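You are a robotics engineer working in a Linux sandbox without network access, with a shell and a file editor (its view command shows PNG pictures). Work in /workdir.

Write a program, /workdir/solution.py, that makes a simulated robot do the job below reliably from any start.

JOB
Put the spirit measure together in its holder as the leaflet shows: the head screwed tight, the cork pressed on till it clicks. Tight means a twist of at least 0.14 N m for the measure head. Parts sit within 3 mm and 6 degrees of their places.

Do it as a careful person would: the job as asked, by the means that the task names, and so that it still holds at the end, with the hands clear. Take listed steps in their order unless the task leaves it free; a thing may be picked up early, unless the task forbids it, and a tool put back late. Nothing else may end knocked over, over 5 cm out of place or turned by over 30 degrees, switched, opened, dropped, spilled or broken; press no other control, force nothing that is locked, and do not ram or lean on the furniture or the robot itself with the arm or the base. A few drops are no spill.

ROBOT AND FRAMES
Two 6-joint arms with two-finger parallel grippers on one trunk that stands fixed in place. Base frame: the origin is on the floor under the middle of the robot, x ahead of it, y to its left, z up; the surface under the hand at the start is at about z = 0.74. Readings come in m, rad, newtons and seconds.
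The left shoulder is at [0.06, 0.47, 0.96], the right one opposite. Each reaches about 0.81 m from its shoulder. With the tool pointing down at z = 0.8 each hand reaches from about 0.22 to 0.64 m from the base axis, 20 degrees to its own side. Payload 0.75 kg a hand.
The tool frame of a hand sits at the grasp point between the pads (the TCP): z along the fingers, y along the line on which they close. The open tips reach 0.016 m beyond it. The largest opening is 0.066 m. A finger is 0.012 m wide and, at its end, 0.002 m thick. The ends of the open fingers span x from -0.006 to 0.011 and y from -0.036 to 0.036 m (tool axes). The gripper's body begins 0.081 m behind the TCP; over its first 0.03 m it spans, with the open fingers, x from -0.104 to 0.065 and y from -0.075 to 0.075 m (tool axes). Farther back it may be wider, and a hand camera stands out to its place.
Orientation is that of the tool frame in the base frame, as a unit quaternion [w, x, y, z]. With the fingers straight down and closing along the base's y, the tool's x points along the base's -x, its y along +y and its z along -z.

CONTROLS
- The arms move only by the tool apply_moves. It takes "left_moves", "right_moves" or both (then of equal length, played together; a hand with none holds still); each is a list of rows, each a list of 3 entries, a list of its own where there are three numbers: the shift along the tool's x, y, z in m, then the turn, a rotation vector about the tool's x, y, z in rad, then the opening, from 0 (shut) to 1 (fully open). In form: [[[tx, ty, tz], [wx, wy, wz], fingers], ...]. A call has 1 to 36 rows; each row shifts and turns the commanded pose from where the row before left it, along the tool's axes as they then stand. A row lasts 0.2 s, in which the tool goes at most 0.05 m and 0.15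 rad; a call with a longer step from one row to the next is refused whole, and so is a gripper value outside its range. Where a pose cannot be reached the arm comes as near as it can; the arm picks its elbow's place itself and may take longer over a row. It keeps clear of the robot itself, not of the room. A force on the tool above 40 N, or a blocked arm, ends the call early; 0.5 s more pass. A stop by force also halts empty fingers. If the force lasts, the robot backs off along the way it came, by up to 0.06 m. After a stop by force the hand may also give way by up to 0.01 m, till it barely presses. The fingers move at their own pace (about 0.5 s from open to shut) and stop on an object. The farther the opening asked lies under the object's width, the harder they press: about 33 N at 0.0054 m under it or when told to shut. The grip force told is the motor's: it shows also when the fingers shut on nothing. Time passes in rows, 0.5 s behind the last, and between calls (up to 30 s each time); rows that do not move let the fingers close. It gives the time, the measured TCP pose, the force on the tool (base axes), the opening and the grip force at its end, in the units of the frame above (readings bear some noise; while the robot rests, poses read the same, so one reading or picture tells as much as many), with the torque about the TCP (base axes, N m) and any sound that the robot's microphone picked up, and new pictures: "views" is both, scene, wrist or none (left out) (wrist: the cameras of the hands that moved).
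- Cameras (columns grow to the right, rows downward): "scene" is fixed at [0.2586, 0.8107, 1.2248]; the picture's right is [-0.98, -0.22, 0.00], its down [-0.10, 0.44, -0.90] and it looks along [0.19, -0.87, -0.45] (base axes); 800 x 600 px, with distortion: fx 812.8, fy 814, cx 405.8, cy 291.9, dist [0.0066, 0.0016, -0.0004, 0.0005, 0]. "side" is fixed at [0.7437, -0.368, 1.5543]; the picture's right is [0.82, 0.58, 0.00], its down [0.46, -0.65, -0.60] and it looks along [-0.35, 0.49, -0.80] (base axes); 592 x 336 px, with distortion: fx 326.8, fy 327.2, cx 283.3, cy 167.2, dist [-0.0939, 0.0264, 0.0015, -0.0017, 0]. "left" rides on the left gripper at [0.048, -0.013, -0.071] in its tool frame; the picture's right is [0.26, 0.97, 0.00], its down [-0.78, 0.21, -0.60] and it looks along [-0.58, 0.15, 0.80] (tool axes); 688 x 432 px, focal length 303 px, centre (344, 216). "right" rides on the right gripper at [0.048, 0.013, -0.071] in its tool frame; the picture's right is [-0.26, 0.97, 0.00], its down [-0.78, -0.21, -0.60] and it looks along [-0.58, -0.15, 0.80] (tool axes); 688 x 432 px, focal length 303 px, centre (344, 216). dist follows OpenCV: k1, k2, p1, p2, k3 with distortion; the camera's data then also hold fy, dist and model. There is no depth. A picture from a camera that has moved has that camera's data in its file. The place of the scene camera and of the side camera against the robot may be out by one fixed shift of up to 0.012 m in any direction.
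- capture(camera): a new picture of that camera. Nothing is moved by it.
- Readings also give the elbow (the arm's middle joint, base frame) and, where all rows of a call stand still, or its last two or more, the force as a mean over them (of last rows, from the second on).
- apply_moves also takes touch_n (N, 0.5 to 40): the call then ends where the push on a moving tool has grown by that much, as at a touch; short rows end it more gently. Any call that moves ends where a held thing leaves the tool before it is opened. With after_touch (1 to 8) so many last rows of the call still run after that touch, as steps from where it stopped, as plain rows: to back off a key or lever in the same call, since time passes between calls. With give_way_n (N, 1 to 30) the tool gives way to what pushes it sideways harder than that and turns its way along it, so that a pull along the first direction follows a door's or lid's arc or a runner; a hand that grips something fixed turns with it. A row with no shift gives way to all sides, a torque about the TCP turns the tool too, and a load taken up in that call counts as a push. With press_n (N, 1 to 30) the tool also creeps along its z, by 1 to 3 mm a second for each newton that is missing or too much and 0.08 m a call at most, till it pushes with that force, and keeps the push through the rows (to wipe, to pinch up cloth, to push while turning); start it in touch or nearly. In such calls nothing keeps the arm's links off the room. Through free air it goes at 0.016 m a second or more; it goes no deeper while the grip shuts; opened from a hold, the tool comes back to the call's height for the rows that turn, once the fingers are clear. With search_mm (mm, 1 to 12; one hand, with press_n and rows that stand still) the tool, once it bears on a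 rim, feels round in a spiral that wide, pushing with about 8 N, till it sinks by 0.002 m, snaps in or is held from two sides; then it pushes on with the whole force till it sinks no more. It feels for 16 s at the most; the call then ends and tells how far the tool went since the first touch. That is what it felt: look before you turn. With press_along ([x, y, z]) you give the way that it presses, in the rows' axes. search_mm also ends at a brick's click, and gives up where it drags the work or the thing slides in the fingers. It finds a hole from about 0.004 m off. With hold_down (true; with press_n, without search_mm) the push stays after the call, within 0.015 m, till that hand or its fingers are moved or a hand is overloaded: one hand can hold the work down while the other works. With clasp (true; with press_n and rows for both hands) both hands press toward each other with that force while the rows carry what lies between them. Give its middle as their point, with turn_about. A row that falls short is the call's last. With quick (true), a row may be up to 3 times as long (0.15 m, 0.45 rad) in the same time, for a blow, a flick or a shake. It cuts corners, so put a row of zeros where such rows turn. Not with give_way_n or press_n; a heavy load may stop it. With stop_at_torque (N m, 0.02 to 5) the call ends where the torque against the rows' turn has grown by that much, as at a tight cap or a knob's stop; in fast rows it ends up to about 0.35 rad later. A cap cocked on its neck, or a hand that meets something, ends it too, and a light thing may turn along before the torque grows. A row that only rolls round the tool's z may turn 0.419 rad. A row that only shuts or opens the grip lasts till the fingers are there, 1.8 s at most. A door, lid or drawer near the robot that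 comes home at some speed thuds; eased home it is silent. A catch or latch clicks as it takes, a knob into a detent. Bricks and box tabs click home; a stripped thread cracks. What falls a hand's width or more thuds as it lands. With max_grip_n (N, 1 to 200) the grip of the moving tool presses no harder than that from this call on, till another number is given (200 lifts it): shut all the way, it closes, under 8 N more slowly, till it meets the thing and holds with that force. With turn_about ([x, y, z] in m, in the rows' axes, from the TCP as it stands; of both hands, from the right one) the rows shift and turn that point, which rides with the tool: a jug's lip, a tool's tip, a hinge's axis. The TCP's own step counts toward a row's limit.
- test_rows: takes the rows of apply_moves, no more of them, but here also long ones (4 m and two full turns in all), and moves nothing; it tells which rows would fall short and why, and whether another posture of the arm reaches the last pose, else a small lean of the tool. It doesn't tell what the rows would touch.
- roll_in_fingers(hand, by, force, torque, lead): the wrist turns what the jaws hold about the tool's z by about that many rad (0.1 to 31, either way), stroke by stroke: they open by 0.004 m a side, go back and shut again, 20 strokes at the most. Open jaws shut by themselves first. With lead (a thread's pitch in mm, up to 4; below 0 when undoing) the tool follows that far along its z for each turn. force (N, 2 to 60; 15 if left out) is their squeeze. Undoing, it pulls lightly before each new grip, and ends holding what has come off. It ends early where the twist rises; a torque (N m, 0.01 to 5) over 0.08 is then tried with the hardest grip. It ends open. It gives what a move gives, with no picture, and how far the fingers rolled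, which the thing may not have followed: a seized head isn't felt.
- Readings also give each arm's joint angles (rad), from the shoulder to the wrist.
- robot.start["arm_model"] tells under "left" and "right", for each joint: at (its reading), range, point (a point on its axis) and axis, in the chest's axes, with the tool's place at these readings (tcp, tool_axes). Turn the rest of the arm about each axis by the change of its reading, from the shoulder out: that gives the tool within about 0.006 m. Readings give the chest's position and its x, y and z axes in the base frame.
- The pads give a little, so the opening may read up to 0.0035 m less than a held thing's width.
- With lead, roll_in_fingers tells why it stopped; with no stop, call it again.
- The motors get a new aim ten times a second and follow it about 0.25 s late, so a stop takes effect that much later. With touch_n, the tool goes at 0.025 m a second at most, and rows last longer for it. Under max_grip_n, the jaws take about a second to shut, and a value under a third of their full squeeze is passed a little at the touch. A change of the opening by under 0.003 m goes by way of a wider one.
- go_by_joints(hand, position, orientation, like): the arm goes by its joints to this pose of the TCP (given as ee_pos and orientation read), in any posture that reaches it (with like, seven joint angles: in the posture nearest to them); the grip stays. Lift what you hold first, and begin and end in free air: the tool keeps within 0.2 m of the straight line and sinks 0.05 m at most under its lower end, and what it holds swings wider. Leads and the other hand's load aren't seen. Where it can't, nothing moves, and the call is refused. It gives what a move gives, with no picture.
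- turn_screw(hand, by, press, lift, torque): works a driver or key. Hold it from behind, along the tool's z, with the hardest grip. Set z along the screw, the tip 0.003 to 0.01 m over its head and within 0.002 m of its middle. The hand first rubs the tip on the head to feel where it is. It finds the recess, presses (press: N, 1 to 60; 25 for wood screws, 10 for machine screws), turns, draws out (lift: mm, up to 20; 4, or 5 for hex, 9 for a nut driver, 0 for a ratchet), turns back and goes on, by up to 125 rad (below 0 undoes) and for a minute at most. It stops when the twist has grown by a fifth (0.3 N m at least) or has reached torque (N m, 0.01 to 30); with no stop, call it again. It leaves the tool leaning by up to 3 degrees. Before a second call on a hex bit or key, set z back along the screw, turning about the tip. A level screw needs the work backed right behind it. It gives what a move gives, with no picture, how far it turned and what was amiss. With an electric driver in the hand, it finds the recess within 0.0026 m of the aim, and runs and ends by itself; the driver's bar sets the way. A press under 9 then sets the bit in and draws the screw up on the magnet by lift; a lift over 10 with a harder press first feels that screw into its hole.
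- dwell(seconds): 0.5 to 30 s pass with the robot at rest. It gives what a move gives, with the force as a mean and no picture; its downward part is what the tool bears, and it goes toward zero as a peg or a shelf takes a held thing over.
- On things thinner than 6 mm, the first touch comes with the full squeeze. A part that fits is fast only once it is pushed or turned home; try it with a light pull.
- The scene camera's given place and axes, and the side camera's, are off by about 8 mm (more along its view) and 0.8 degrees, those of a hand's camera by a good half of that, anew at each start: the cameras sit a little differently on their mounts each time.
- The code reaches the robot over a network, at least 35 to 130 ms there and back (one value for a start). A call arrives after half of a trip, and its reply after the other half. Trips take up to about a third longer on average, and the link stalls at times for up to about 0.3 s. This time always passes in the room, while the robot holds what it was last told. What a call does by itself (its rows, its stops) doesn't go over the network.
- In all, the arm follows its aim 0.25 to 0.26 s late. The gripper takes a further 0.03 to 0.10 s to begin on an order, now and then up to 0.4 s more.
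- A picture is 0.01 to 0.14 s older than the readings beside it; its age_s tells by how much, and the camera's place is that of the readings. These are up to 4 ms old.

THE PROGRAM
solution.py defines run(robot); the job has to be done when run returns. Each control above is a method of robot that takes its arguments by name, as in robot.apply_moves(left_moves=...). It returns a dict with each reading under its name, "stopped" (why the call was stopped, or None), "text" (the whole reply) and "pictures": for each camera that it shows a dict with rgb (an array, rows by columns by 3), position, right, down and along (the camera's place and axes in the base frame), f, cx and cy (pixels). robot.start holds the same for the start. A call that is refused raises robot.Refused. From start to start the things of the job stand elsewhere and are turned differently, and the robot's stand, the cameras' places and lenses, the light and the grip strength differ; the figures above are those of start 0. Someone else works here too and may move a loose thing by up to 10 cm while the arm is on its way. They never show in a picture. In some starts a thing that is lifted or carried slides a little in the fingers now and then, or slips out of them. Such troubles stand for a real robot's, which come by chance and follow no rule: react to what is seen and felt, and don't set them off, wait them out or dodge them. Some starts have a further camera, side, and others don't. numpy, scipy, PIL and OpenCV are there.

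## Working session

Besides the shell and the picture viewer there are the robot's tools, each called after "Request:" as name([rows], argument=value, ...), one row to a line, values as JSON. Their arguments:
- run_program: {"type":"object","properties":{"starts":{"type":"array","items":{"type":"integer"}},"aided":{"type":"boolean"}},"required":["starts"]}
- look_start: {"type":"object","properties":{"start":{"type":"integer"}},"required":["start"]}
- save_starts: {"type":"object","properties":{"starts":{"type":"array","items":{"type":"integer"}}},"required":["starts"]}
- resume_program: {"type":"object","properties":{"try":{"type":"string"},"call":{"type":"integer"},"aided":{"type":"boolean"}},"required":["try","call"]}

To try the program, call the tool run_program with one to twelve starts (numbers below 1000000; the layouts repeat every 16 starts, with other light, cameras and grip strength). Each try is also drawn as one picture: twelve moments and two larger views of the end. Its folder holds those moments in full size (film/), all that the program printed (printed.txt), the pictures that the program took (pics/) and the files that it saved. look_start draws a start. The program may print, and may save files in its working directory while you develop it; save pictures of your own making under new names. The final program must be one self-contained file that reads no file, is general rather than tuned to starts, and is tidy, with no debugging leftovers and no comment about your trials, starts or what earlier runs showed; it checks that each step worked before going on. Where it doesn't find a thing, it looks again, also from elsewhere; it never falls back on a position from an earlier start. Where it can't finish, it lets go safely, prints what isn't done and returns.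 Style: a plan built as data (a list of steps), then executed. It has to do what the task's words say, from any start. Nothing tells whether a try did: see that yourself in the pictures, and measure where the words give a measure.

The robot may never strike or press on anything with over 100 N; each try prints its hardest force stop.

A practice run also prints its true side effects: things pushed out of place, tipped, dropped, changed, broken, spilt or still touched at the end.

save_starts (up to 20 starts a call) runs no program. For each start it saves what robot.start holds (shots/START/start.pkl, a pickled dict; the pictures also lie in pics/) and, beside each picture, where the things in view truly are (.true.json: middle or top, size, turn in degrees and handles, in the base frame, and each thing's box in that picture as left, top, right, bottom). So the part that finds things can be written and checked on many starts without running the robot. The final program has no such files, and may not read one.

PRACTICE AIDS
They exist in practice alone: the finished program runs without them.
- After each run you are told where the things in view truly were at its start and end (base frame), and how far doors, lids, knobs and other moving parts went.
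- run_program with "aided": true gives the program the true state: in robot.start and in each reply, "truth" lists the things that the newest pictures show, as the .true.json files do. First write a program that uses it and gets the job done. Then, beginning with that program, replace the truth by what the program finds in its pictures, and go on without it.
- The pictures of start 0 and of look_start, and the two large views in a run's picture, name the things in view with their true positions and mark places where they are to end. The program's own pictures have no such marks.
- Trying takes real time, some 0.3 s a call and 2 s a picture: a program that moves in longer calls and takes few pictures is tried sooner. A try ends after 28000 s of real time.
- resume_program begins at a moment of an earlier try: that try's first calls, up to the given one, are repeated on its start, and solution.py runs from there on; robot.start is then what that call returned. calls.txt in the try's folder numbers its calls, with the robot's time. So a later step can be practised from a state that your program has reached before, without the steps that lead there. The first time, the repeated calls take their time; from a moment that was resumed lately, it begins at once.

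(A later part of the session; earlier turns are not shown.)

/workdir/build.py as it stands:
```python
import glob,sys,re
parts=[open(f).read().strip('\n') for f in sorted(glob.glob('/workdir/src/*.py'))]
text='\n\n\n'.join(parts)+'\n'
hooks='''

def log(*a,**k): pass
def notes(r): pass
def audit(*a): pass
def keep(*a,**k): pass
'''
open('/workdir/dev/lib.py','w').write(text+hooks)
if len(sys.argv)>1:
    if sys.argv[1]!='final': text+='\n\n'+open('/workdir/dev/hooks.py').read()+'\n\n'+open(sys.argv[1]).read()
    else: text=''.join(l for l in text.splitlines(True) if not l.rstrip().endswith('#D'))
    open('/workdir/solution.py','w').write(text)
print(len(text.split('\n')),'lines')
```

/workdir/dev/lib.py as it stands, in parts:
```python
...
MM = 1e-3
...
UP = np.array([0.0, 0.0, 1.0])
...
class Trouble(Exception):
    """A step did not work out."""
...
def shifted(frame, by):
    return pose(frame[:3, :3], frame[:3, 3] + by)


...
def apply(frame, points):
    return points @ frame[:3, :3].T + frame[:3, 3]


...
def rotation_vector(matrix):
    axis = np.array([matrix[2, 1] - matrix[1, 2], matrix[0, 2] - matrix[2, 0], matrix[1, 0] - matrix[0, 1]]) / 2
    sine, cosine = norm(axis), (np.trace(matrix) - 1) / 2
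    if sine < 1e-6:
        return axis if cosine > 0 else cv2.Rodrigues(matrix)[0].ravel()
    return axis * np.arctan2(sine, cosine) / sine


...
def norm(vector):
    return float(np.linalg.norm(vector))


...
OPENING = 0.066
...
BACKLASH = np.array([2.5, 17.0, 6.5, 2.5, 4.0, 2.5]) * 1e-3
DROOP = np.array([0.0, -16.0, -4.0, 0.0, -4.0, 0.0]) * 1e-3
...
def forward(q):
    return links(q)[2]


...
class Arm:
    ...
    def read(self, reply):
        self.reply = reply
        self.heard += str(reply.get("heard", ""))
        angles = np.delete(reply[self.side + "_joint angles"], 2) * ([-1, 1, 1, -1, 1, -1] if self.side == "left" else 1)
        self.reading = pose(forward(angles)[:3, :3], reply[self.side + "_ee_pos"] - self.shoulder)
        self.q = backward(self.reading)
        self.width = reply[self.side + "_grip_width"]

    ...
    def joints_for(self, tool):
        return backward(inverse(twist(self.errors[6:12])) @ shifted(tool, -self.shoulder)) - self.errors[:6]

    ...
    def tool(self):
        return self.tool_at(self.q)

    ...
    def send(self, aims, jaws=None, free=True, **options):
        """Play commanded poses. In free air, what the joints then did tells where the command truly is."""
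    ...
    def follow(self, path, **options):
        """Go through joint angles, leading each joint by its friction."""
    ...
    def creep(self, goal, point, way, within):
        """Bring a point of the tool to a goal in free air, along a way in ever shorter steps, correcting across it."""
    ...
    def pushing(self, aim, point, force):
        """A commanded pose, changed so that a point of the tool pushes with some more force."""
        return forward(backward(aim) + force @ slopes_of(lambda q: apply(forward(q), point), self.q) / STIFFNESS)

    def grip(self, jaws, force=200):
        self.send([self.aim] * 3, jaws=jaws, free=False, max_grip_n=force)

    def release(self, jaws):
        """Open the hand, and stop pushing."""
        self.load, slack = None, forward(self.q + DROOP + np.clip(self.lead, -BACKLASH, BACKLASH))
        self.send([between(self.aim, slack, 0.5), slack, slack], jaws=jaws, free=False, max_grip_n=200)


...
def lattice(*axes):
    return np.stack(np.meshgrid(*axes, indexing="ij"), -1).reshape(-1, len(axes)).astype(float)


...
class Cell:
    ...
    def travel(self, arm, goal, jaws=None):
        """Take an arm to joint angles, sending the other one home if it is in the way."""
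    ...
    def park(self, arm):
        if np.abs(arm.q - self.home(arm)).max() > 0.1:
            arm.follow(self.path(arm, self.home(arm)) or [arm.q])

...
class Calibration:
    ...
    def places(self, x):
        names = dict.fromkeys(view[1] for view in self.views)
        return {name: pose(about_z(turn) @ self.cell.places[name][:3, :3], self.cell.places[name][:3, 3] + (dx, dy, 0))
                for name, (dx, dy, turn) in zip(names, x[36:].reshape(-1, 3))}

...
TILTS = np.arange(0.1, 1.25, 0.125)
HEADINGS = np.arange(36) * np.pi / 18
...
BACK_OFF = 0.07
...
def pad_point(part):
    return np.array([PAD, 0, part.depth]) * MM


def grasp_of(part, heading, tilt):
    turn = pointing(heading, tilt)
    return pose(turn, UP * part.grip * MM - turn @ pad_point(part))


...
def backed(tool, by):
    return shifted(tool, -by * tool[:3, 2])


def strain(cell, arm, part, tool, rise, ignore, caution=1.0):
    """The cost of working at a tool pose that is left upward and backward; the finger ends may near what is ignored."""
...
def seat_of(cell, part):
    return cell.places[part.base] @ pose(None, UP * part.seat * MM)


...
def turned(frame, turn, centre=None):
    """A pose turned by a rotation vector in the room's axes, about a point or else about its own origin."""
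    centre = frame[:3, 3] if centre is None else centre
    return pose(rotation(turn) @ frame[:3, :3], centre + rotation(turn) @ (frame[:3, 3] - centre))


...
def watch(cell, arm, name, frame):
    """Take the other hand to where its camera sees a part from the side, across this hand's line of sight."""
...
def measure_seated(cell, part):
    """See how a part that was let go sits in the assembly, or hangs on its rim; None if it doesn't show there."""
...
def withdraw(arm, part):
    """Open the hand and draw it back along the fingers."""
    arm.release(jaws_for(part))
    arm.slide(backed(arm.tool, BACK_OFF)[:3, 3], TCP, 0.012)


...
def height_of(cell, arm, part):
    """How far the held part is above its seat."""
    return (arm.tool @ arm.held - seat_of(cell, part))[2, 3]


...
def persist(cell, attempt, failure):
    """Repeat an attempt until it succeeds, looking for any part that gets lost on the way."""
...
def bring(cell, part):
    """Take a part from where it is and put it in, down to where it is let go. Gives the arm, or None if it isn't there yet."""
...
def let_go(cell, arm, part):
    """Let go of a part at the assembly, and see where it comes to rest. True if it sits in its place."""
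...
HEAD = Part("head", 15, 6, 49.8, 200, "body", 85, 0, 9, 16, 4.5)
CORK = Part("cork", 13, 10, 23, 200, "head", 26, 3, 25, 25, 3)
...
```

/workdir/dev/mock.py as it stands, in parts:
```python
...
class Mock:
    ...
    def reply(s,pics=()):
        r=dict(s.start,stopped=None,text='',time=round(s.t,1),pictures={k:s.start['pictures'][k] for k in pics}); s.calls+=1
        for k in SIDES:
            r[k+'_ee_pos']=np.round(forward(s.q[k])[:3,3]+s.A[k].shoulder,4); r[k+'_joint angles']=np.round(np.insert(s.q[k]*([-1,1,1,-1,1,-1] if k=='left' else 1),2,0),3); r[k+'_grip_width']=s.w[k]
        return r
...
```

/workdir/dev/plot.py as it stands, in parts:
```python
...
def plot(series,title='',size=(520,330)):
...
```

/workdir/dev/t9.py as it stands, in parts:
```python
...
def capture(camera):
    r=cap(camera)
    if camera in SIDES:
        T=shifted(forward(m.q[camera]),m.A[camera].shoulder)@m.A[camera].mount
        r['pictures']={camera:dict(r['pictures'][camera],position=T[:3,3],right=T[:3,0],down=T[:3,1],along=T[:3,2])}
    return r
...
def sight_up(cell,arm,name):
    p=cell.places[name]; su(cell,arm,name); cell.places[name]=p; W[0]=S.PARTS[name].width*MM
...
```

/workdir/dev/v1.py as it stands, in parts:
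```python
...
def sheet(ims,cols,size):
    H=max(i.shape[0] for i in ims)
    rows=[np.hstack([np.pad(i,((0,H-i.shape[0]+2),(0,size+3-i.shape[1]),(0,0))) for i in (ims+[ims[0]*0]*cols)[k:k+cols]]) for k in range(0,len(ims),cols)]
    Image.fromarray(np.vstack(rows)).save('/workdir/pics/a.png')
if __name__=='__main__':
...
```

```bash
cd /workdir; cat > src/87_fasten.py <<'E'
# ---------------------------------------------------------------- screwing and pressing

THREAD = 0.004
FREE_TURN = 13.5
TIGHT = 0.3
STROKE_STEP = 0.02
RUN_UP = 8


def steer(arm, goal, gain):
    """The commanded pose, corrected toward a pose of the tool in all but its height."""
    turn = rotation_vector(goal[:3, :3] @ arm.tool[:3, :3].T)
    return shifted(turned(arm.aim, gain * turn), gain * (goal - arm.tool)[:3, 3] * (1, 1, 0))


def clicked(arm):
    """Whether the last thing heard was a part snapping on, rather than popping off."""
    return max(arm.heard.rfind("snap"), arm.heard.rfind("click")) > arm.heard.rfind("pop")


def press_home(cell, arm):
    """Press the held part straight down, ever harder, until it clicks."""
    goal = arm.tool
    start = arm.force  #D
    for count in range(16):
        if clicked(arm) or not arm.send([arm.pushing(steer(arm, goal, 0.6), arm.held[:3, 3], -UP * 1.3)], free=False):
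            break
        log("  press", count, np.round((arm.tool - goal)[:3, 3] * 1e3, 1), round(height_of(cell, arm, CORK) * 1e3, 1), arm.force - start, notes(arm.reply))  #D


def press_on(cell, part):
    """Put a part on and press it, over again until it has clicked and stays."""
    def attempt():
        arm = bring(cell, part)
        if arm is None:
            return False
        if arm.load:
            press_home(cell, arm)
        seated = let_go(cell, arm, part)
        log("CLICKED", arm.heard)  #D
        return seated and clicked(arm)

    for arm in cell.arms:
        arm.heard = ""
    persist(cell, attempt, f"the {part.name} does not click")
    cell.built.append(part.name)


def stroke_plan(cell, part):
    """The arm and the tool's poses for the longest clockwise stroke round the seated part, in that part's frame."""
    best, place = (-np.inf, None, None), cell.places[part.name]
    for arm in cell.arms:
        for tilt in TILTS[:5]:
            costs = np.array([strain(cell, arm, part, place @ grasp_of(part, heading, tilt), 0.01, cell.built) for heading in HEADINGS])
            for first, count in lattice(np.arange(36), np.arange(4, 12)).astype(int):
                worth = 0.2 * count - costs[(first - np.arange(count + 1)) % 36].max() - tilt
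                if worth > best[0]:
                    headings = HEADINGS[first] - np.arange(0, count * HEADINGS[1], STROKE_STEP)
                    best = worth, arm, [grasp_of(part, heading, tilt) for heading in headings]
    if best[1] is None:
        raise Trouble(f"the {part.name} cannot be turned")
    return best[1:]


class Wrench:
    """A hand that turns a seated part in strokes; `total` is how far it has turned it."""

    def __init__(self, cell, part):
        self.arm, grasps = stroke_plan(cell, part)
        self.part, self.total, self.offset, self.at = part, 0.0, np.zeros(3), 0
        arm = self.arm
        log("SCREW", arm.side, len(grasps), "tilt", round(np.arccos(-grasps[0][2, 2]), 2), "t", arm.reply["time"])  #D
        cell.park(arm.partner)
        cell.travel(arm, arm.joints_for(backed(cell.places[part.name] @ grasps[0], BACK_OFF)), OPENING)
        arm.follow([arm.joints_for(backed(cell.places[part.name] @ grasps[0], back)) for back in (0.056, 0.042, 0.03)])
        seat = cell.places[part.name]
        sight_up(cell, arm, part.name)
        tools = [cell.places[part.name] @ grasp for grasp in grasps]
        cell.places[part.name], self.centre = seat, apply(tools[0], pad_point(part))
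        arm.grip(OPENING)
        if not arm.creep(self.centre, pad_point(part), tools[0][:3, 2], 2 * MM):
            raise Trouble(f"the hand does not get round the {part.name}")
        path = np.array([arm.joints_for(tool) for tool in tools])
        leads = 0.8 * BACKLASH * np.tanh(np.gradient(path, axis=0) / (0.05 * STROKE_STEP))
        self.ahead, self.back = ([forward(q) for q in path + DROOP + sign * leads] for sign in (1, -1))

    def play(self, aims, **options):
        return self.arm.send([shifted(aim, self.offset) for aim in aims], free=False, **options)

    def miss(self):
        sunk = THREAD * min(1, self.total / 17)
        return self.centre - UP * sunk - apply(self.arm.tool, pad_point(self.part))

    def twist(self):
        return self.arm.reply[self.arm.side + "_moment"][2]

    def regrip(self):
        """Open, go back to where a stroke begins, with a run-up that takes up the joints' friction, and shut."""
        self.arm.release(OPENING)
        self.play(self.back[self.at::-6] + self.back[:1] + self.ahead[:RUN_UP + 1:RUN_UP // 2])
        for k in range(8):
            if norm(self.miss()) < 1.3 * MM:
                break
            self.offset += 0.7 * self.miss()
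            self.play([self.ahead[RUN_UP]])
        self.at = RUN_UP
        self.arm.send([self.arm.aim], jaws=0, free=False)
        log("  regrip", k, "offset", np.round(self.offset * 1e3, 1), "miss", np.round(self.miss() * 1e3, 1), "w", self.arm.width, "m", self.twist())  #D

    def turn(self, steps, **options):
        """Go on through some steps of the stroke, bearing down a little. False if that was stopped."""
        before = self.arm.tool
        free = self.play([shifted(self.ahead[step], -UP * min(0.003, 0.0002 * (step - RUN_UP))) for step in steps], **options)
        turn = -rotation_vector(self.arm.tool[:3, :3] @ before[:3, :3].T)[2]
        self.total += turn
        self.at = steps[-1] if free else int(np.clip(self.at + turn / STROKE_STEP, 0, steps[-1]))
        log("  turn %.3f %.2f" % (turn, self.total), "m", self.arm.reply[self.arm.side + "_moment"], "f", self.arm.force, "w", self.arm.width, "miss", np.round(self.miss() * 1e3, 1), "lead", (self.arm.lead * 1e3).round(), notes(self.arm.reply))  #D
        return free

    def stroke(self, brisk):
        """Turn briskly by so much at most, and then by small steps that feel the twist. True once it is tight."""
        self.regrip()
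        if abs(self.arm.width - self.part.width * MM) > 0.003:
            raise Trouble(f"the hand gets no grip on the {self.part.name}")
        end = min(len(self.ahead), RUN_UP + int(brisk / STROKE_STEP))
        steps = [step for step in [RUN_UP + 1, RUN_UP + 3, *range(RUN_UP + 6, len(self.ahead), 4)] if step < end]
        if steps and not self.turn(steps, stop_at_torque=0.35):
            return self.stroke(0)
        while self.at + 3 < len(self.ahead) and brisk < len(self.ahead) * STROKE_STEP:
            if not self.turn(range(self.at + 1, self.at + 4)) or norm(self.miss()[:2]) > 0.005:
                break
            if self.twist() > TIGHT:
                self.turn([self.at] * 3)
                if self.twist() > TIGHT:
                    return True
        return False


def screw_tight(cell, part):
    """Turn the seated part clockwise, stroke by stroke, until it is tight, and see that it has gone down its thread."""
    wrench, seat = Wrench(cell, part), seat_of(cell, part)
    tight = any(wrench.stroke(FREE_TURN - wrench.total) for _ in range(30) if wrench.total < 2 * FREE_TURN)
    withdraw(wrench.arm, part)
    watch(cell, wrench.arm, part.name, seat)
    frame = measure_seated(cell, part)
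    log("SCREWED", tight, wrench.total, None if frame is None else np.round((frame - seat)[:3, 3] * 1e3, 1))  #D
    if not tight or frame is None or (seat - frame)[2, 3] < THREAD / 2:
        raise Trouble(f"the {part.name} does not screw down tight")
    cell.places[part.name] = shifted(seat, -UP * THREAD)
E
cat > dev/tail2.py <<'E'
def variant(): pass
def probe(cell):
    """tighten further in small steps, to see the twist that was reached and the margin"""
    if not os.path.exists('/workdir/dev/PROBE'): return
    w=Wrench(cell,HEAD); w.arm.heard=''; w.regrip(); log('PROBE')
    for k in range(40):
        if w.at+2>=len(w.ahead): break
        ok=w.turn([w.at+1] if k<16 else [w.at+1,w.at+2])
        if k%6==0: audit(cell,'head',cell.places['head'],cell.robot.capture(camera=w.arm.side))
        if not ok or w.arm.width<.047 or norm(w.miss()[:2])>.005 or 'crack' in w.arm.heard: break
    withdraw(w.arm,HEAD)
E
touch dev/PROBE; python build.py dev/tail2.py; cd dev; (timeout 400 python t9.py 9 > /tmp/a.txt 2>&1 & timeout 400 python t9.py 14 > /tmp/b.txt 2>&1; wait); cat /tmp/a.txt /tmp/b.txt | cut -c1-200 | uniq -c | head -30; for s in 9 14; do grep -E "^(FIT|SEATED|LOST|BAD|PUT|SCREW|CLICK|  in )" /tmp/m$s/log.txt | cut -c1-60| paste -sd'|'; done; grep -E "regrip|turn" /tmp/m9/log.txt | head -24 | cut -c1-170
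```

```text
2054 lines
      1 Stopped: the head does not screw down tight. Not done: screw the head tight; press the cork on.
      1 t 741.4 cpu 41
      1 1099 2168
      1 Stopped: the head does not screw down tight. Not done: screw the head tight; press the cork on.
      1 t 752.8 cpu 45
      1 1141 2168
FIT body left 0.1 tilt 0.35 t 0|  in True [ 0.7 -1.   0.9] axis [0. 0.] t 40.2|SEATED (array([0., 0., 0.]), 0.0)|FIT spring right 0.81 tilt 0.6 t 43.2|  in True [ 0.  -0.1 39.7] axis [ 0. -0.] t 85.4|SEATED (array([0., 0., 0.]), 0.0)|FIT plunger right 0.26 tilt 0.6 t 88.4|  in True [ 0.  -0.2 15.1] axis [-0.  0.] t 127.4|SEATED (array([0., 0., 0.]), 0.0)|FIT seal right 0.36 tilt 0.6 t 130.4|  in True [ 0.7  0.5 31.1] axis [-0.  0.] t 175.4|SEATED (array([0., 0., 0.]), 0.0)|FIT chamber left 0.37 tilt 0.48 t 178.4|  in True [-0.3  0.3  0.9] axis [ 0.01 -0.01] t 224.6|SEATED (array([0., 0., 0.]), 0.0)|FIT head left 0.65 tilt 0.35 t 227.6|  in True [ 1.5 -1.6  1.2] axis [ 0. -0.] t 268.6|SEATED (array([0., 0., 0.]), 0.0)|SCREW left 96 tilt 0.48 t 271.6|SCREWED False 27.631890810510868 [0. 0. 0.]
PUT DOWN spring [ 0.3992 -0.001   0.7393] [-0.0021 -0.0018]|PUT DOWN plunger [ 0.3193 -0.0409  0.7387] [-0.0029 -0.0007]|FIT body right 0.24 tilt 0.6 t 45.0|  in True [0.7 0.4 0.1] axis [0.01 0.01] t 79.0|SEATED (array([0., 0., 0.]), 0.01)|FIT spring right 0.33 tilt 0.35 t 82.0|  in True [ 0.2 -0.1 40. ] axis [-0.  0.] t 118.0|SEATED (array([0., 0., 0.]), 0.0)|FIT plunger right 0.08 tilt 0.1 t 121.0|  in True [-0.  -0.2 14.9] axis [-0.  0.] t 160.6|SEATED (array([0., 0., 0.]), 0.0)|FIT seal right 0.22 tilt 0.1 t 163.6|  in True [ 0.1  0.1 30.4] axis [-0. -0.] t 204.2|SEATED (array([0., 0., 0.]), 0.0)|FIT chamber left 0.84 tilt 0.85 t 207.2|  in True [0.2 0.6 0.8] axis [ 0.01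 -0.01] t 245.8|SEATED (array([0., 0., 0.]), 0.0)|FIT head left 1.71 tilt 0.85 t 248.8|  in True [-0.   0.   0.8] axis [-0.01  0.01] t 286.2|SEATED (array([0., 0., 0.]), 0.0)|SCREW right 96 tilt 0.1 t 289.2|SCREWED False 27.693749988743377 [0. 0. 0.]
  regrip 3 offset [ 1.9 -1.9 10.7] miss [ 0.1 -0.   0.2] w 0.0498 m -0.01
  turn 1.715 1.71 m [0.0, 0.0, -0.01] f [ 0.7  0.  -0.1] w 0.0498 miss [-2.2  1.4 -8.8] lead [  3.  18. -10.  -6.   7.   4.] []
  regrip 1 offset [ 0.8 -0.9  7.5] miss [-0.2  0.4 -1.1] w 0.0498 m -0.01
  turn 1.716 3.43 m [0.0, 0.0, -0.01] f [ 0.7  0.  -0.1] w 0.0498 miss [-1.   0.5 -6. ] lead [  3.  18. -11.  -6.   8.   4.] []
  regrip 1 offset [ 0.5 -0.7  6.3] miss [-0.1  0.1 -0.5] w 0.0498 m -0.01
  turn 1.717 5.15 m [0.0, 0.0, -0.01] f [ 0.7  0.  -0.1] w 0.0498 miss [-0.7  0.2 -5.1] lead [  3.  18. -11.  -6.   8.   3.] []
  regrip 0 offset [ 0.5 -0.7  6.3] miss [-0.1 -0.  -0.9] w 0.0498 m -0.01
  turn 1.720 6.87 m [0.0, 0.0, -0.01] f [ 0.7  0.  -0.1] w 0.0498 miss [-0.7  0.2 -5.5] lead [  2.  18. -11.  -6.   8.   3.] []
  regrip 1 offset [ 0.4 -0.6  5.3] miss [ 0.2 -0.  -0.4] w 0.0498 m -0.01
  turn 1.718 8.58 m [0.0, 0.0, -0.01] f [ 0.7  0.  -0.1] w 0.0498 miss [-0.6  0.1 -5. ] lead [  3.  18. -10.  -7.   7.   4.] []
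  regrip 0 offset [ 0.4 -0.6  5.3] miss [ 0.1 -0.1 -0.8] w 0.0498 m -0.01
  turn 1.719 10.30 m [0.0, 0.0, -0.01] f [ 0.7  0.  -0.1] w 0.0498 miss [-0.6  0.2 -5.5] lead [  3.  18. -10.  -7.   7.   4.] []
  regrip 0 offset [ 0.4 -0.6  5.3] miss [ 0.1 -0.  -1.1] w 0.0498 m -0.01
  turn 1.719 12.02 m [0.0, 0.0, -0.01] f [ 0.7  0.  -0.1] w 0.0498 miss [-0.6  0.1 -5.9] lead [  3.  18. -10.  -7.   7.   4.] []
  regrip 1 offset [ 0.4 -0.7  4.2] miss [ 0.1  0.1 -1.3] w 0.0498 m -0.01
  turn 1.398 13.42 m [0.0, 0.0, -0.01] f [ 0.7  0.  -0.1] w 0.0498 miss [-0.6  0.2 -5.1] lead [  3.  18. -11.  -7.   9.   5.] []
  turn 0.060 13.48 m [0.0, 0.0, -0.01] f [ 0.7  0.  -0.1] w 0.0498 miss [-0.5  0.1 -5.1] lead [ 2. 17. -9. -6.  6.  5.] []
  turn 0.060 13.54 m [0.0, 0.0, -0.01] f [ 0.7  0.  -0.1] w 0.0498 miss [-0.6  0.2 -5.1] lead [  3.  17. -10.  -6.   7.   5.] []
  turn 0.060 13.60 m [0.0, 0.0, -0.01] f [ 0.7  0.  -0.1] w 0.0498 miss [-0.6  0.2 -5. ] lead [  3.  18. -10.  -6.   7.   5.] []
  turn 0.061 13.66 m [0.0, 0.0, -0.01] f [ 0.7  0.  -0.1] w 0.0498 miss [-0.6  0.1 -5.1] lead [  3.  18. -10.  -7.   7.   5.] []
  turn 0.061 13.72 m [0.0, 0.0, -0.01] f [ 0.7  0.  -0.1] w 0.0498 miss [-0.6  0.2 -5.1] lead [  3.  18. -11.  -6.   8.   4.] []
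  regrip 0 offset [ 0.4 -0.7  4.2] miss [ 0.1 -0.  -0.9] w 0.0498 m -0.01
  turn 0.061 13.78 m [0.0, 0.0, -0.01] f [ 0.7  0.  -0.1] w 0.0498 miss [ 0.  -0.  -0.3] lead [  3. -26.   7.  -4.  -4.   4.] []
  turn 0.060 13.84 m [0.0, 0.0, -0.01] f [ 0.7  0.  -0.1] w 0.0498 miss [ 0.  -0.   0.3] lead [  3. -26.   7.  -4.  -4.   4.] []
```

```bash
cd /workdir/dev; echo 'import resource; print(resource.getrusage(0).ru_maxrss//1024,"MB")' >> t10.py; timeout 400 python t10.py 5; grep -vE "anchors|cpu|^  turn" /tmp/m5/log.txt | cut -c1-140 | tail -n 22; tail -n 3 /tmp/m5/log.txt | cut -c1-140
```

```text
The measure is put together.
t 306.2 cpu 11
442 910
159 MB
  regrip 2 offset [0.8 0.2 2.3] miss [ 0.   0.  -0.6] w 0.0498 m 0.0
  regrip 0 offset [0.8 0.2 2.3] miss [0.1 0.  0.1] w 0.0498 m 0.0
  regrip 0 offset [0.8 0.2 2.3] miss [ 0.1  0.1 -0.4] w 0.0498 m 0.0
  regrip 0 offset [0.8 0.2 2.3] miss [ 0.1  0.1 -0.8] w 0.0498 m 0.0
  watch 25 [-0.05  0.21  0.04] own [-0.1  -0.04  0.11]
SCREWED True 16.543069158634793 [ 0.  0. -3.]
FIT cork right 0.62 tilt 0.35 t 196.8
  sight cork 0.08 [-10.5  -2.8  -0.1]
  sight cork 0.03 [-2.3  5.7 -0.1]
  grip cork True 0.023 0.0
  watch 25 [-0.1   0.21  0.06] own [-0.06 -0.04  0.07]
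  line_up 1 [ 0.001 -0.     0.   ] tilt 0.36
  down 16 -0.2,-0.2,30,0 -0.1,-0.1,26,0 -0.1,-0.0,23,-0 0.0,0.1,17,0 -0.0,0.2,10,-0 -0.0,0.3,4,-0 -0.0,0.3,4,-0
  in True [-0.   0.3  3.7] axis [-0.  0.] t 237.0
  press 0 [-0.6 -0.6 -2.6] 1.1 [0. 0. 0.] []
  press 1 [-1.5 -1.4 -5.5] -1.8 [0. 0. 0.] []
SEATED (array([0., 0., 0.]), 0.0)
CLICKED 
SCREW right 96 tilt 0.48 t 241.6
  sight head 0.03 [ 3.  11.8  0. ]
  regrip 3 offset [2.3 1.6 9.5] miss [-0.   0.1 -1. ] w 0.0498 m 0.0
PROBE
  turn 0.040 1.20 m [-0.01, -0.01, 0.01] f [ 0.6 -0.5  0.8] w 0.0498 miss [-1.5 -1.6 -3.5] lead [ 2. 16. -8. -6.  5.  3.] []
  turn 0.041 1.24 m [-0.01, -0.01, 0.01] f [ 0.6 -0.5  0.8] w 0.0498 miss [-1.3 -1.7 -3.5] lead [ 2. 16. -7. -7.  4.  3.] []
  turn 0.039 1.28 m [-0.01, -0.01, 0.01] f [ 0.6 -0.5  0.8] w 0.0498 miss [-1.4 -1.6 -3.5] lead [ 2. 16. -8. -7.  4.  3.] []
```

Request:
run_program(starts=[17,20,22,24,25,27,29,30,31,37], aided=true)

```text
start 17: the program ran to its end; ended at 902 s after 716 calls; force stops 0; side effects: none; picture: runs/024_start17/film.png
truly, at the start (base frame, m): measure body middle [0.565, 0.283, 0.787], turned 50.0 degrees; measure spring middle [0.614, -0.045, 0.751], turned 178.0 degrees; brass plunger middle [0.486, -0.081, 0.763], turned 76.0 degrees; red seal middle [0.359, -0.185, 0.76], turned -111.0 degrees; clear chamber middle [0.461, 0.096, 0.758], turned -71.0 degrees; measure head middle [0.455, 0.275, 0.765], turned -10.0 degrees; tapered cork middle [0.542, -0.16, 0.752], turned 124.0 degrees; draining board middle [0.381, -0.128, 0.751], turned -111.0 degrees
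truly, at the end (base frame, m): measure body middle [0.53, 0.03, 0.795], turned 90.0 degrees; brass plunger middle [0.53, 0.029, 0.825], turned 50.0 degrees; red seal middle [0.53, 0.03, 0.796], turned 178.0 degrees; clear chamber middle [0.53, 0.031, 0.817], turned -113.0 degrees; measure head middle [0.53, 0.03, 0.854], turned -76.0 degrees; tapered cork middle [0.53, 0.03, 0.866], turned 179.0 degrees; draining board middle [0.38, -0.129, 0.751], turned -111.0 degrees
The measure is put together.
t 901.9 cpu 79

start 20: the program ran to its end; ended at 899 s after 682 calls; force stops 0; side effects: none; picture: runs/024_start20/film.png
truly, at the start (base frame, m): measure body middle [0.549, -0.067, 0.787], turned -38.0 degrees; measure spring middle [0.51, 0.059, 0.751], turned -137.0 degrees; brass plunger middle [0.354, -0.214, 0.763], turned -65.0 degrees; red seal middle [0.508, -0.349, 0.76], turned -92.0 degrees; clear chamber middle [0.486, 0.107, 0.758], turned 1.0 degrees; measure head middle [0.335, 0.031, 0.765], turned -39.0 degrees; tapered cork middle [0.411, -0.202, 0.752], turned 139.0 degrees; draining board middle [0.51, -0.287, 0.751], turned -92.0 degrees; leaflet middle [0.706, -0.194, 0.873], turned -89.0 degrees
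truly, at the end (base frame, m): measure body middle [0.48, -0.071, 0.795], turned -90.0 degrees; measure spring middle [0.48, -0.071, 0.805], turned 167.0 degrees; brass plunger middle [0.48, -0.071, 0.825], turned 4.0 degrees; red seal middle [0.481, -0.071, 0.796], turned -62.0 degrees; clear chamber middle [0.48, -0.07, 0.817], turned 38.0 degrees; measure head middle [0.48, -0.071, 0.854], turned -175.0 degrees; tapered cork middle [0.48, -0.071, 0.866], turned -167.0 degrees; draining board middle [0.51, -0.287, 0.751], turned -92.0 degrees
The measure is put together.
t 898.5 cpu 83

start 22: the program ran to its end; ended at 916 s after 700 calls; force stops 0; side effects: none; picture: runs/024_start22/film.png
truly, at the start (base frame, m): measure body middle [0.449, 0.253, 0.787], turned -38.0 degrees; measure spring middle [0.547, -0.142, 0.751], turned -3.0 degrees; brass plunger middle [0.471, -0.157, 0.763], turned -91.0 degrees; red seal middle [0.377, -0.226, 0.76], turned -89.0 degrees; clear chamber middle [0.303, 0.133, 0.758], turned 9.0 degrees; measure head middle [0.415, 0.08, 0.765], turned 4.0 degrees; tapered cork middle [0.525, -0.227, 0.752], turned 90.0 degrees; draining board middle [0.376, -0.164, 0.751], turned -89.0 degrees
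truly, at the end (base frame, m): measure body middle [0.475, -0.02, 0.796], turned -90.0 degrees; measure spring middle [0.474, -0.02, 0.806], turned 0.0 degrees; brass plunger middle [0.471, -0.02, 0.825], turned -16.0 degrees; red seal middle [0.476, -0.02, 0.797], turned -150.0 degrees; clear chamber middle [0.473, -0.02, 0.818], turned 88.0 degrees; measure head middle [0.468, -0.02, 0.855], turned 178.0 degrees; tapered cork middle [0.467, -0.02, 0.866], turned 145.0 degrees; draining board middle [0.375, -0.164, 0.751], turned -89.0 degrees
The measure is put together.
t 916.2 cpu 89

start 24: the program ran to its end; ended at 905 s after 653 calls; force stops 0; side effects: none; picture: runs/024_start24/film.png
truly, at the start (base frame, m): measure body middle [0.357, 0.141, 0.787], turned -117.0 degrees; measure spring middle [0.346, 0.073, 0.751], turned -11.0 degrees; brass plunger middle [0.586, 0.021, 0.763], turned -2.0 degrees; red seal middle [0.374, -0.207, 0.76], turned -72.0 degrees; clear chamber middle [0.344, 0.287, 0.758], turned -179.0 degrees; measure head middle [0.461, 0.415, 0.765], turned -81.0 degrees; tapered cork middle [0.55, -0.188, 0.752], turned -112.0 degrees; draining board middle [0.355, -0.148, 0.751], turned -72.0 degrees; leaflet middle [0.732, 0.098, 0.873], turned -83.0 degrees
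truly, at the end (base frame, m): measure body middle [0.48, 0.08, 0.795], turned -90.0 degrees; brass plunger middle [0.481, 0.079, 0.825], turned 7.0 degrees; red seal middle [0.48, 0.079, 0.796], turned -94.0 degrees; clear chamber middle [0.48, 0.079, 0.817], turned 97.0 degrees; measure head middle [0.48, 0.08, 0.854], turned 49.0 degrees; tapered cork middle [0.48, 0.08, 0.866], turned -163.0 degrees; draining board middle [0.354, -0.149, 0.751], turned -73.0 degrees
The measure is put together.
t 904.6 cpu 83

start 25: the program ran to its end; ended at 962 s after 782 calls; force stops 0; side effects: none; picture: runs/024_start25/film.png
truly, at the start (base frame, m): measure body middle [0.371, 0.145, 0.787], turned 24.0 degrees; measure spring middle [0.372, -0.177, 0.759], turned 157.0 degrees; brass plunger middle [0.539, -0.054, 0.763], turned 91.0 degrees; red seal middle [0.385, -0.262, 0.76], turned -58.0 degrees; clear chamber middle [0.319, 0.312, 0.758], turned 153.0 degrees; measure head middle [0.515, 0.362, 0.765], turned 163.0 degrees; tapered cork middle [0.545, -0.112, 0.752], turned -95.0 degrees; draining board middle [0.353, -0.209, 0.751], turned -58.0 degrees; leaflet middle [0.748, -0.052, 0.873], turned -80.0 degrees
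truly, at the end (base frame, m): measure body middle [0.48, 0.03, 0.795], turned 90.0 degrees; measure spring middle [0.481, 0.029, 0.805], turned -159.0 degrees; brass plunger middle [0.481, 0.029, 0.825], turned 90.0 degrees; red seal middle [0.48, 0.029, 0.796], turned -94.0 degrees; clear chamber middle [0.481, 0.03, 0.817], turned 53.0 degrees; measure head middle [0.48, 0.03, 0.854], turned 66.0 degrees; tapered cork middle [0.48, 0.03, 0.866], turned -128.0 degrees; draining board middle [0.352, -0.21, 0.751], turned -59.0 degrees
The measure is put together.
t 962.5 cpu 83

start 27: the program ran to its end; ended at 446 s after 338 calls; force stops 0; side effects: none; picture: runs/024_start27/film.png
truly, at the start (base frame, m): measure body middle [0.519, 0.225, 0.787], turned -46.0 degrees; measure spring middle [0.519, -0.163, 0.751], turned 79.0 degrees; brass plunger middle [0.402, -0.024, 0.763], turned 98.0 degrees; red seal middle [0.405, -0.262, 0.76], turned -80.0 degrees; clear chamber middle [0.318, 0.083, 0.758], turned 131.0 degrees; measure head middle [0.564, 0.334, 0.765], turned 9.0 degrees; tapered cork middle [0.554, 0.144, 0.752], turned -160.0 degrees; draining board middle [0.394, -0.201, 0.751], turned -80.0 degrees
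truly, at the end (base frame, m): measure body middle [0.48, 0.08, 0.795], turned -90.0 degrees; measure spring middle [0.48, 0.08, 0.805], turned 137.0 degrees; brass plunger middle [0.402, -0.024, 0.763], turned 98.0 degrees; red seal middle [0.405, -0.262, 0.76], turned -80.0 degrees; clear chamber middle [0.318, 0.083, 0.758], turned 131.0 degrees; measure head middle [0.564, 0.334, 0.765], turned 9.0 degrees; tapered cork middle [0.554, 0.144, 0.752], turned -160.0 degrees; draining board middle [0.394, -0.201, 0.751], turned -80.0 degrees
Stopped: the spring cannot be reached. Not done: drop the spring in; put the plunger in; lay the seal in; put the chamber on; put the head on; screw the head tight; press the cork on.
t 445.6 cpu 104

start 29: the program ran to its end; ended at 572 s after 403 calls; force stops 0; side effects: none; picture: runs/024_start29/film.png
truly, at the start (base frame, m): measure body middle [0.556, 0.204, 0.787], turned -79.0 degrees; measure spring middle [0.659, -0.13, 0.751], turned 94.0 degrees; brass plunger middle [0.62, -0.299, 0.763], turned 134.0 degrees; red seal middle [0.407, -0.248, 0.76], turned -102.0 degrees; clear chamber middle [0.422, 0.201, 0.758], turned 138.0 degrees; measure head middle [0.449, 0.294, 0.765], turned -77.0 degrees; tapered cork middle [0.38, 0.102, 0.752], turned 0.0 degrees; draining board middle [0.419, -0.188, 0.751], turned -102.0 degrees; leaflet middle [0.776, 0.136, 0.873], turned -100.0 degrees
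truly, at the end (base frame, m): measure body middle [0.48, 0.081, 0.795], turned -90.0 degrees; brass plunger middle [0.48, 0.081, 0.825], turned 147.0 degrees; red seal middle [0.335, 0.057, 0.742], turned -49.0 degrees; clear chamber middle [0.422, 0.201, 0.758], turned 138.0 degrees; measure head middle [0.449, 0.294, 0.765], turned -77.0 degrees; tapered cork middle [0.38, 0.102, 0.752], turned 0.0 degrees; draining board middle [0.419, -0.188, 0.751], turned -102.0 degrees
Stopped: the seal does not stay in its place. Not done: lay the seal in; put the chamber on; put the head on; screw the head tight; press the cork on.
t 572.0 cpu 83

start 30: the program ran to its end; ended at 968 s after 752 calls; force stops 0; side effects: none; picture: runs/024_start30/film.png
truly, at the start (base frame, m): measure body middle [0.567, -0.02, 0.787], turned -153.0 degrees; measure spring middle [0.535, -0.107, 0.751], turned -6.0 degrees; brass plunger middle [0.477, -0.124, 0.771], turned -176.0 degrees; red seal middle [0.532, -0.388, 0.76], turned -102.0 degrees; clear chamber middle [0.436, 0.139, 0.758], turned 10.0 degrees; measure head middle [0.684, 0.147, 0.765], turned -65.0 degrees; tapered cork middle [0.616, -0.142, 0.752], turned 104.0 degrees; draining board middle [0.545, -0.327, 0.751], turned -102.0 degrees
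truly, at the end (base frame, m): measure body middle [0.48, -0.12, 0.795], turned -90.0 degrees; brass plunger middle [0.481, -0.119, 0.825], turned 145.0 degrees; red seal middle [0.48, -0.12, 0.796], turned -72.0 degrees; clear chamber middle [0.48, -0.12, 0.817], turned 60.0 degrees; measure head middle [0.48, -0.12, 0.855], turned -148.0 degrees; tapered cork middle [0.48, -0.12, 0.866], turned 140.0 degrees; draining board middle [0.545, -0.327, 0.751], turned -102.0 degrees
The measure is put together.
t 967.7 cpu 96

start 31: the program ran to its end; ended at 580 s after 459 calls; force stops 0; side effects: none; picture: runs/024_start31/film.png
truly, at the start (base frame, m): measure body middle [0.393, 0.09, 0.787], turned 85.0 degrees; measure spring middle [0.389, -0.122, 0.751], turned 110.0 degrees; brass plunger middle [0.419, -0.01, 0.763], turned -156.0 degrees; red seal middle [0.593, -0.255, 0.76], turned -73.0 degrees; clear chamber middle [0.41, 0.18, 0.758], turned -46.0 degrees; measure head middle [0.502, 0.109, 0.765], turned -58.0 degrees; tapered cork middle [0.512, -0.373, 0.752], turned 61.0 degrees; draining board middle [0.575, -0.196, 0.751], turned -73.0 degrees
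truly, at the end (base frame, m): measure body middle [0.53, -0.02, 0.795], turned 90.0 degrees; brass plunger middle [0.529, -0.02, 0.825], turned -147.0 degrees; red seal middle [0.366, 0.004, 0.742], turned -93.0 degrees; clear chamber middle [0.41, 0.18, 0.758], turned -46.0 degrees; measure head middle [0.502, 0.109, 0.765], turned -58.0 degrees; tapered cork middle [0.512, -0.373, 0.752], turned 61.0 degrees; draining board middle [0.574, -0.196, 0.751], turned -73.0 degrees
Stopped: the seal does not stay in its place. Not done: lay the seal in; put the chamber on; put the head on; screw the head tight; press the cork on.
t 580.1 cpu 89

start 37: the program ran to its end; ended at 180 s after 104 calls; force stops 0; side effects: none; picture: runs/024_start37/film.png
truly, at the start (base frame, m): measure body middle [0.449, 0.067, 0.787], turned -54.0 degrees; measure spring middle [0.572, 0.006, 0.751], turned 118.0 degrees; brass plunger middle [0.359, -0.032, 0.763], turned -55.0 degrees; red seal middle [0.511, -0.34, 0.76], turned -90.0 degrees; clear chamber middle [0.564, 0.211, 0.758], turned 97.0 degrees; measure head middle [0.552, -0.099, 0.765], turned -52.0 degrees; tapered cork middle [0.374, -0.133, 0.752], turned 137.0 degrees; draining board middle [0.511, -0.278, 0.751], turned -90.0 degrees; leaflet middle [0.723, 0.088, 0.873], turned -92.0 degrees
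truly, at the end (base frame, m): measure body middle [0.48, -0.02, 0.795], turned -90.0 degrees; measure spring middle [0.572, 0.006, 0.751], turned 118.0 degrees; brass plunger middle [0.359, -0.032, 0.763], turned -55.0 degrees; red seal middle [0.511, -0.34, 0.76], turned -90.0 degrees; clear chamber middle [0.564, 0.211, 0.758], turned 97.0 degrees; measure head middle [0.552, -0.099, 0.765], turned -52.0 degrees; tapered cork middle [0.374, -0.133, 0.752], turned 137.0 degrees; draining board middle [0.511, -0.278, 0.751], turned -90.0 degrees
Stopped: the spring cannot be reached. Not done: drop the spring in; put the plunger in; lay the seal in; put the chamber on; put the head on; screw the head tight; press the cork on.
t 179.9 cpu 56
```

```bash
cd /workdir; sort -k2 -n /tmp/mem.txt | tail -n 2; for d in runs/024_*; do echo "$(basename $d) $(stat -c '%y' $d/rec.pkl | cut -c12-19): $(grep -E '^(FIT|LOST|SLIP|BAD|PUT|SCREW|CLICK|  in |find|STOP)' $d/log.txt | awk '/^FIT/{printf "\n   %s %s: ",$2,$3;next} /^  in/{printf "%s ",substr($2,1,1);next} {printf "[%s] ",substr($0,1,48)}')"; done
```

```text
02:14:16 2652 1334 5.75
02:13:46 2761 1225 5.51
024_start17 02:40:40: 
   body left: T 
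   spring right: T 
   plunger right: T 
   seal right: T 
   chamber left: T 
   head left: T [SCREW left 79 tilt 0.6 t 430.4] [SCREWED True 20.625923701491192 [ 0.5 -0.2 -5. ]] 
   cork right: T [CLICKED snap] [SCREW left 88 tilt 0.6 t 838.7] 
024_start20 02:40:19: 
   body right: T 
   spring right: T 
   plunger right: T 
   seal right: T 
   chamber left: T 
   head right: T [SCREW right 96 tilt 0.23 t 452.5] [SCREWED True 20.793107817268883 [-0.2 -0.9 -4.6]] 
   cork right: T [CLICKED snap] [SCREW right 96 tilt 0.23 t 836.6] 
024_start22 02:40:45: 
   body left: T 
   spring right: T 
   plunger right: T 
   seal right: T 
   chamber left: T 
   head left: T [SCREW right 96 tilt 0.48 t 441.1] [SCREWED True 20.722377714364224 [ 0.2 -0.1 -5.3]] 
   cork right: [LOST cork] [find again cork [np.float64(0.7403531050300273),] 
   cork right: T [CLICKED snap] [SCREW right 96 tilt 0.48 t 849.3] 
024_start24 02:40:02: 
   body left: T 
   spring left: T 
   plunger right: T 
   seal right: T 
   chamber left: T 
   head left: T [SCREW left 96 tilt 0.23 t 453.2] [SCREWED True 20.61263251636968 [ 0.9 -0.2 -5.6]] 
   cork right: T [CLICKED snap] [SCREW left 96 tilt 0.23 t 838.0] 
024_start25 02:42:32: 
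   body left: F T 
   spring right: T 
   plunger right: T 
   seal right: T 
   chamber left: T 
   head left: T [SCREW left 96 tilt 0.35 t 485.9] [SCREWED True 20.71603814327218 [ 0.3 -0.  -4.9]] 
   cork right: F T [CLICKED snap] [SCREW left 96 tilt 0.35 t 891.6] 
024_start27 02:24:10: 
   body left: T 
   spring right: F F F F T 
   spring left: [LOST spring] [find again spring [np.float64(0.1797313378823888] [find again spring [np.float64(0.1688800875698725] [find again spring [np.float64(0.2363438382721421] 
024_start29 02:26:36: 
   body left: T 
   spring right: T 
   plunger right: T 
   seal right: F [BAD GRIP the seal sits badly in the hand] [PUT DOWN seal [0.3644 0.0047 0.7552] [0.0019 0.0] 
   seal left: [LOST seal] [find again seal [np.float64(0.7832981647752434)]] 
   seal left: [LOST seal] [find again seal [np.float64(0.8014571625275838)]] 
   seal left: [LOST seal] [find again seal [np.float64(0.7906804742527797)]] 
   seal left: [LOST seal] [find again seal [np.float64(0.7940230958010209)]] 
024_start30 02:41:56: [LOST spring] [find again spring [np.float64(0.3862717662072866] [PUT DOWN plunger [ 0.3594 -0.0405  0.739 ] [-0.0] 
   body right: F F T 
   spring right: T 
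   plunger right: T 
   seal right: T 
   chamber left: T 
   head left: T [SCREW right 96 tilt 0.1 t 567.2] [SCREWED True 19.78010632417565 [-0.   0.2 -4.8]] 
   cork right: T [CLICKED snap] [SCREW right 96 tilt 0.1 t 921.5] 
024_start31 02:27:20: 
   body right: T 
   spring right: F F T 
   plunger right: T 
   seal right: F [BAD GRIP the seal sits badly in the hand] [PUT DOWN seal [0.3655 0.0046 0.7536] [-0.134  -0] 
   seal right: [LOST seal] [find again seal [np.float64(0.795970699482013)] ] 
   seal right: [LOST seal] [find again seal [np.float64(0.7833137130561554)]] 
   seal right: [LOST seal] [find again seal [np.float64(0.8026955235039864)]] 
   seal right: [LOST seal] [find again seal [np.float64(0.7924310343130038)]] 
024_start37 02:16:28: [find again spring [np.float64(0.2219844043825622] 
   body left: T 
```

```bash
cd /workdir; cat > dev/p1.py <<'E'
import re,sys,glob,numpy as np,matplotlib; matplotlib.use('Agg'); import matplotlib.pyplot as P
D=[d for d in sorted(glob.glob(f'/workdir/runs/{sys.argv[1]}_*')) if 'SCREWED' in open(d+'/log.txt').read()]
fig,A=P.subplots(len(D),2,figsize=(14,1.9*len(D)),squeeze=False)
for d,a in zip(D,A):
    parts=open(d+'/log.txt').read().split('PROBE'); base=0
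    for p,c,ax in zip(parts,'br',a):
        X=np.array([[float(v) for v in m] for m in re.findall(r'turn \S+ (\S+) m \[(\S+), (\S+), (\S+)\]',p)])
        ax.plot(X[:,0],X[:,3],c+'.-'); ax.grid(); ax.set_title(d[-8:],fontsize=8,pad=1)
    a[0].set_xlim(13,None)
P.tight_layout(); P.savefig('/workdir/pics/a.png',dpi=80)
E
python dev/p1.py 024
```

```text
Traceback (most recent call last):
  File "/workdir/dev/p1.py", line 1, in <module>
    import re,sys,glob,numpy as np,matplotlib; matplotlib.use('Agg'); import matplotlib.pyplot as P
    ^^^^^^^^^^^^^^^^^^^^^^^^^^^^^^^^^^^^^^^^^
ModuleNotFoundError: No module named 'matplotlib'
```

```bash
cd /workdir; cat > dev/p1.py <<'E'
import re,sys,glob,numpy as np,cv2
D=[d for d in sorted(glob.glob(f'/workdir/runs/{sys.argv[1]}_*')) if 'SCREWED' in open(d+'/log.txt').read()]
H=170; im=np.full((H*len(D),1400,3),255,np.uint8)
for i,d in enumerate(D):
    parts=open(d+'/log.txt').read().split('PROBE')
    for j,p in enumerate(parts):
        X=np.array([[float(v) for v in m] for m in re.findall(r'turn \S+ (\S+) m \[(\S+), (\S+), (\S+)\]',p)])
        f=(lambda t,m:(int((t-13)*110),int(H*(i+1)-20-m*300))) if j==0 else (lambda t,m:(int(950+t*350),int(H*(i+1)-20-m*150)))
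        for m in np.arange(0,.5+j*.5,.1): cv2.line(im,f(13*(1-j),m),f(21.3 if j==0 else 1.25,m),(200,200,200) if m else (0,0,0))
        for t in (range(14,22) if j==0 else np.arange(0,1.3,.25)): cv2.line(im,f(t,0),f(t,.45+.5*j),(220,220,220)); cv2.putText(im,str(t),f(t,-.05-.05*j),0,.35,(0,0,0))
        cv2.polylines(im,[np.array([f(x[0],x[3]) for x in X if j or x[0]>13])],False,(200,0,0) if j==0 else (0,0,200),1,cv2.LINE_AA)
    cv2.putText(im,d[-8:],(5,H*i+15),0,.45,(0,0,0))
cv2.imwrite('/workdir/pics/a.png',im)
E
python dev/p1.py 024; sed -n '/PROBE/,$p' runs/024_start22/log.txt | cut -c1-175 | tail -n 32
```

```text
   TRUE head [0.479, -0.019, 0.855] -168.0 1 err [-2.9 -8.3 -0.5] body err [-3.9 -7.3  0. ] 1
  turn 0.013 0.23 m [-0.11, 0.37, 0.83] f [6.2 5.  2. ] w 0.0496 miss [ 1.1 -1.4  0.6] lead [  1. -24.   6. -11. -15.  61.] []
  turn 0.023 0.25 m [-0.06, 0.4, 0.84] f [7.1 4.7 1.2] w 0.0496 miss [ 1.2 -1.6  0.6] lead [  1. -22.   2. -11. -10.  59.] []
  turn 0.019 0.27 m [-0.09, 0.33, 0.87] f [6.9 5.1 1.1] w 0.0499 miss [ 1.4 -2.   0.6] lead [  0. -20.   1. -11.  -8.  61.] []
  turn 0.036 0.31 m [-0.07, 0.25, 0.88] f [7.6 7.4 0.7] w 0.0499 miss [ 1.  -2.6  1.1] lead [ -2. -22.   2.  -7.  -4.  63.] []
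  turn 0.044 0.35 m [-0.11, 0.21, 0.85] f [ 7.2  6.4 -0.3] w 0.0502 miss [ 0.8 -2.1  1.2] lead [  1. -21.  -1. -14.  -3.  65.] []
  turn 0.048 0.40 m [-0.14, 0.24, 0.74] f [7.3 6.6 0.8] w 0.0502 miss [ 0.3 -3.1  1.3] lead [ -2. -25.   7.  -2.  -5.  47.] []
   TRUE head [0.48, -0.02, 0.854] -171.0 0 err [-3.9 -7.3  0.5] body err [-3.9 -7.3  0. ] 0
  turn 0.041 0.44 m [-0.15, 0.17, 0.69] f [7.5 6.8 0.5] w 0.0502 miss [ 0.2 -2.9  1.4] lead [  0. -23.   4. -13.  -2.  55.] []
  turn 0.049 0.49 m [-0.12, 0.15, 0.54] f [9.  5.8 1. ] w 0.0499 miss [ 0.2 -3.   1.4] lead [ -1. -23.   6. -10.  -4.  42.] []
  turn 0.043 0.53 m [-0.14, 0.13, 0.38] f [7.6 6.9 0.7] w 0.0496 miss [-0.1 -3.3  1.4] lead [ -0. -22.   3. -13.   3.  42.] []
  turn 0.045 0.58 m [0.03, -0.04, 0.32] f [ 4.9  5.9 -0.6] w 0.0493 miss [ 0.1 -2.9  1.5] lead [  0. -22.   7. -12.  -5.  35.] []
  turn 0.044 0.62 m [0.27, -0.03, 0.41] f [2.3 2.9 0.5] w 0.0487 miss [ 0.1 -2.7  1.6] lead [  1. -19.   5. -13.  -4.  32.] []
  turn 0.016 0.64 m [0.11, 0.27, 0.79] f [4.3 4.1 1.3] w 0.0487 miss [ 1.1 -3.   1.7] lead [ -2. -15.   3.  -7.  -4.  53.] []
   TRUE head [0.478, -0.02, 0.854] -172.0 1 err [-1.9 -7.3  0.5] body err [-2.9 -7.3  0. ] 1
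  turn 0.030 0.67 m [0.07, 0.13, 0.91] f [ 3.8  4.4 -0.2] w 0.0487 miss [ 0.9 -3.1  1.8] lead [ -0. -10.  -2. -16.   2.  71.] []
  turn 0.039 0.71 m [0.05, 0.27, 1.02] f [3.7 3.7 1.4] w 0.0487 miss [ 1.1 -3.2  1.8] lead [-2. -5. -5. -8.  5. 66.] []
  turn 0.034 0.74 m [0.24, -0.13, 1.06] f [-1.8 -2.5 -0.1] w 0.0487 miss [ 1.7 -2.8  1.6] lead [ -2.  -0.  -7. -11.   2.  74.] []
  turn 0.031 0.77 m [-0.13, 0.26, 1.09] f [3.4 2.6 1.2] w 0.0487 miss [ 1.8 -3.   1.6] lead [ -2.   4. -10. -12.   6.  84.] []
  turn 0.042 0.81 m [0.28, -0.02, 1.2] f [-3.2 -4.7 -0.4] w 0.0487 miss [ 2.6 -2.5  1.6] lead [ -5.   9. -14.  -3.   4.  75.] []
  turn 0.034 0.85 m [0.1, 0.15, 1.29] f [-3.1 -5.4  0.3] w 0.0487 miss [ 2.5 -2.6  1.4] lead [ -3.  11. -13. -12.   3.  88.] []
   TRUE head [0.477, -0.02, 0.855] 180.0 2 err [-0.9 -7.3 -0.5] body err [-2.9 -7.3  0. ] 2
  turn 0.031 0.88 m [0.17, -0.09, 1.33] f [-3.8 -5.5  0.4] w 0.0487 miss [ 2.6 -2.6  1.4] lead [ -2.  13. -14. -16.   5. 100.] []
  turn 0.038 0.92 m [0.26, 0.01, 1.42] f [-4.7 -8.1 -0.7] w 0.049 miss [ 2.3 -3.1  1.2] lead [ -4.  14. -17.  -7.  11.  95.] []
  turn 0.060 0.98 m [0.11, -0.04, 0.96] f [-1.9 -5.1 -0.8] w 0.0493 miss [ 1.6 -3.3  0.9] lead [ -4.  14. -17.  -2.  14.  69.] []
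  turn 0.043 1.02 m [0.21, -0.01, 1.01] f [-4.2 -5.9 -0.4] w 0.0496 miss [ 1.3 -3.3  0.9] lead [ -1.  15. -17. -10.  17.  72.] []
  turn 0.039 1.06 m [0.16, -0.08, 1.05] f [-2.4 -5.7  0.1] w 0.0496 miss [ 1.5 -3.6  0.8] lead [ -3.  15. -18.  -6.  18.  69.] []
  turn 0.056 1.11 m [0.17, -0.13, 0.79] f [-2.3 -4.4  0.7] w 0.0496 miss [ 1.  -3.6  0.5] lead [ -3.  15. -17.  -3.  17.  50.] []
   TRUE head [0.473, -0.021, 0.855] 177.0 4 err [ 3.1 -6.3 -0.5] body err [-0.9 -6.3 -1. ] 4
  turn 0.066 1.18 m [0.19, -0.07, 0.4] f [-5.1 -6.5 -0.1] w 0.049 miss [ 0.1 -2.6 -0.2] lead [  1.  14. -10. -13.   8.  32.] []
  turn 0.032 1.21 m [0.2, -0.12, 0.46] f [-4.9 -5.4  0.2] w 0.0487 miss [ 0.6 -2.7 -0.2] lead [  0.  17. -16. -10.  14.  36.] []
  turn 0.043 1.25 m [0.05, 0.03, 0.48] f [-3.9 -6.5  1.2] w 0.0484 miss [-0.3 -3.  -0.2] lead [ -0.  14. -12.  -5.  12.  30.] []
```

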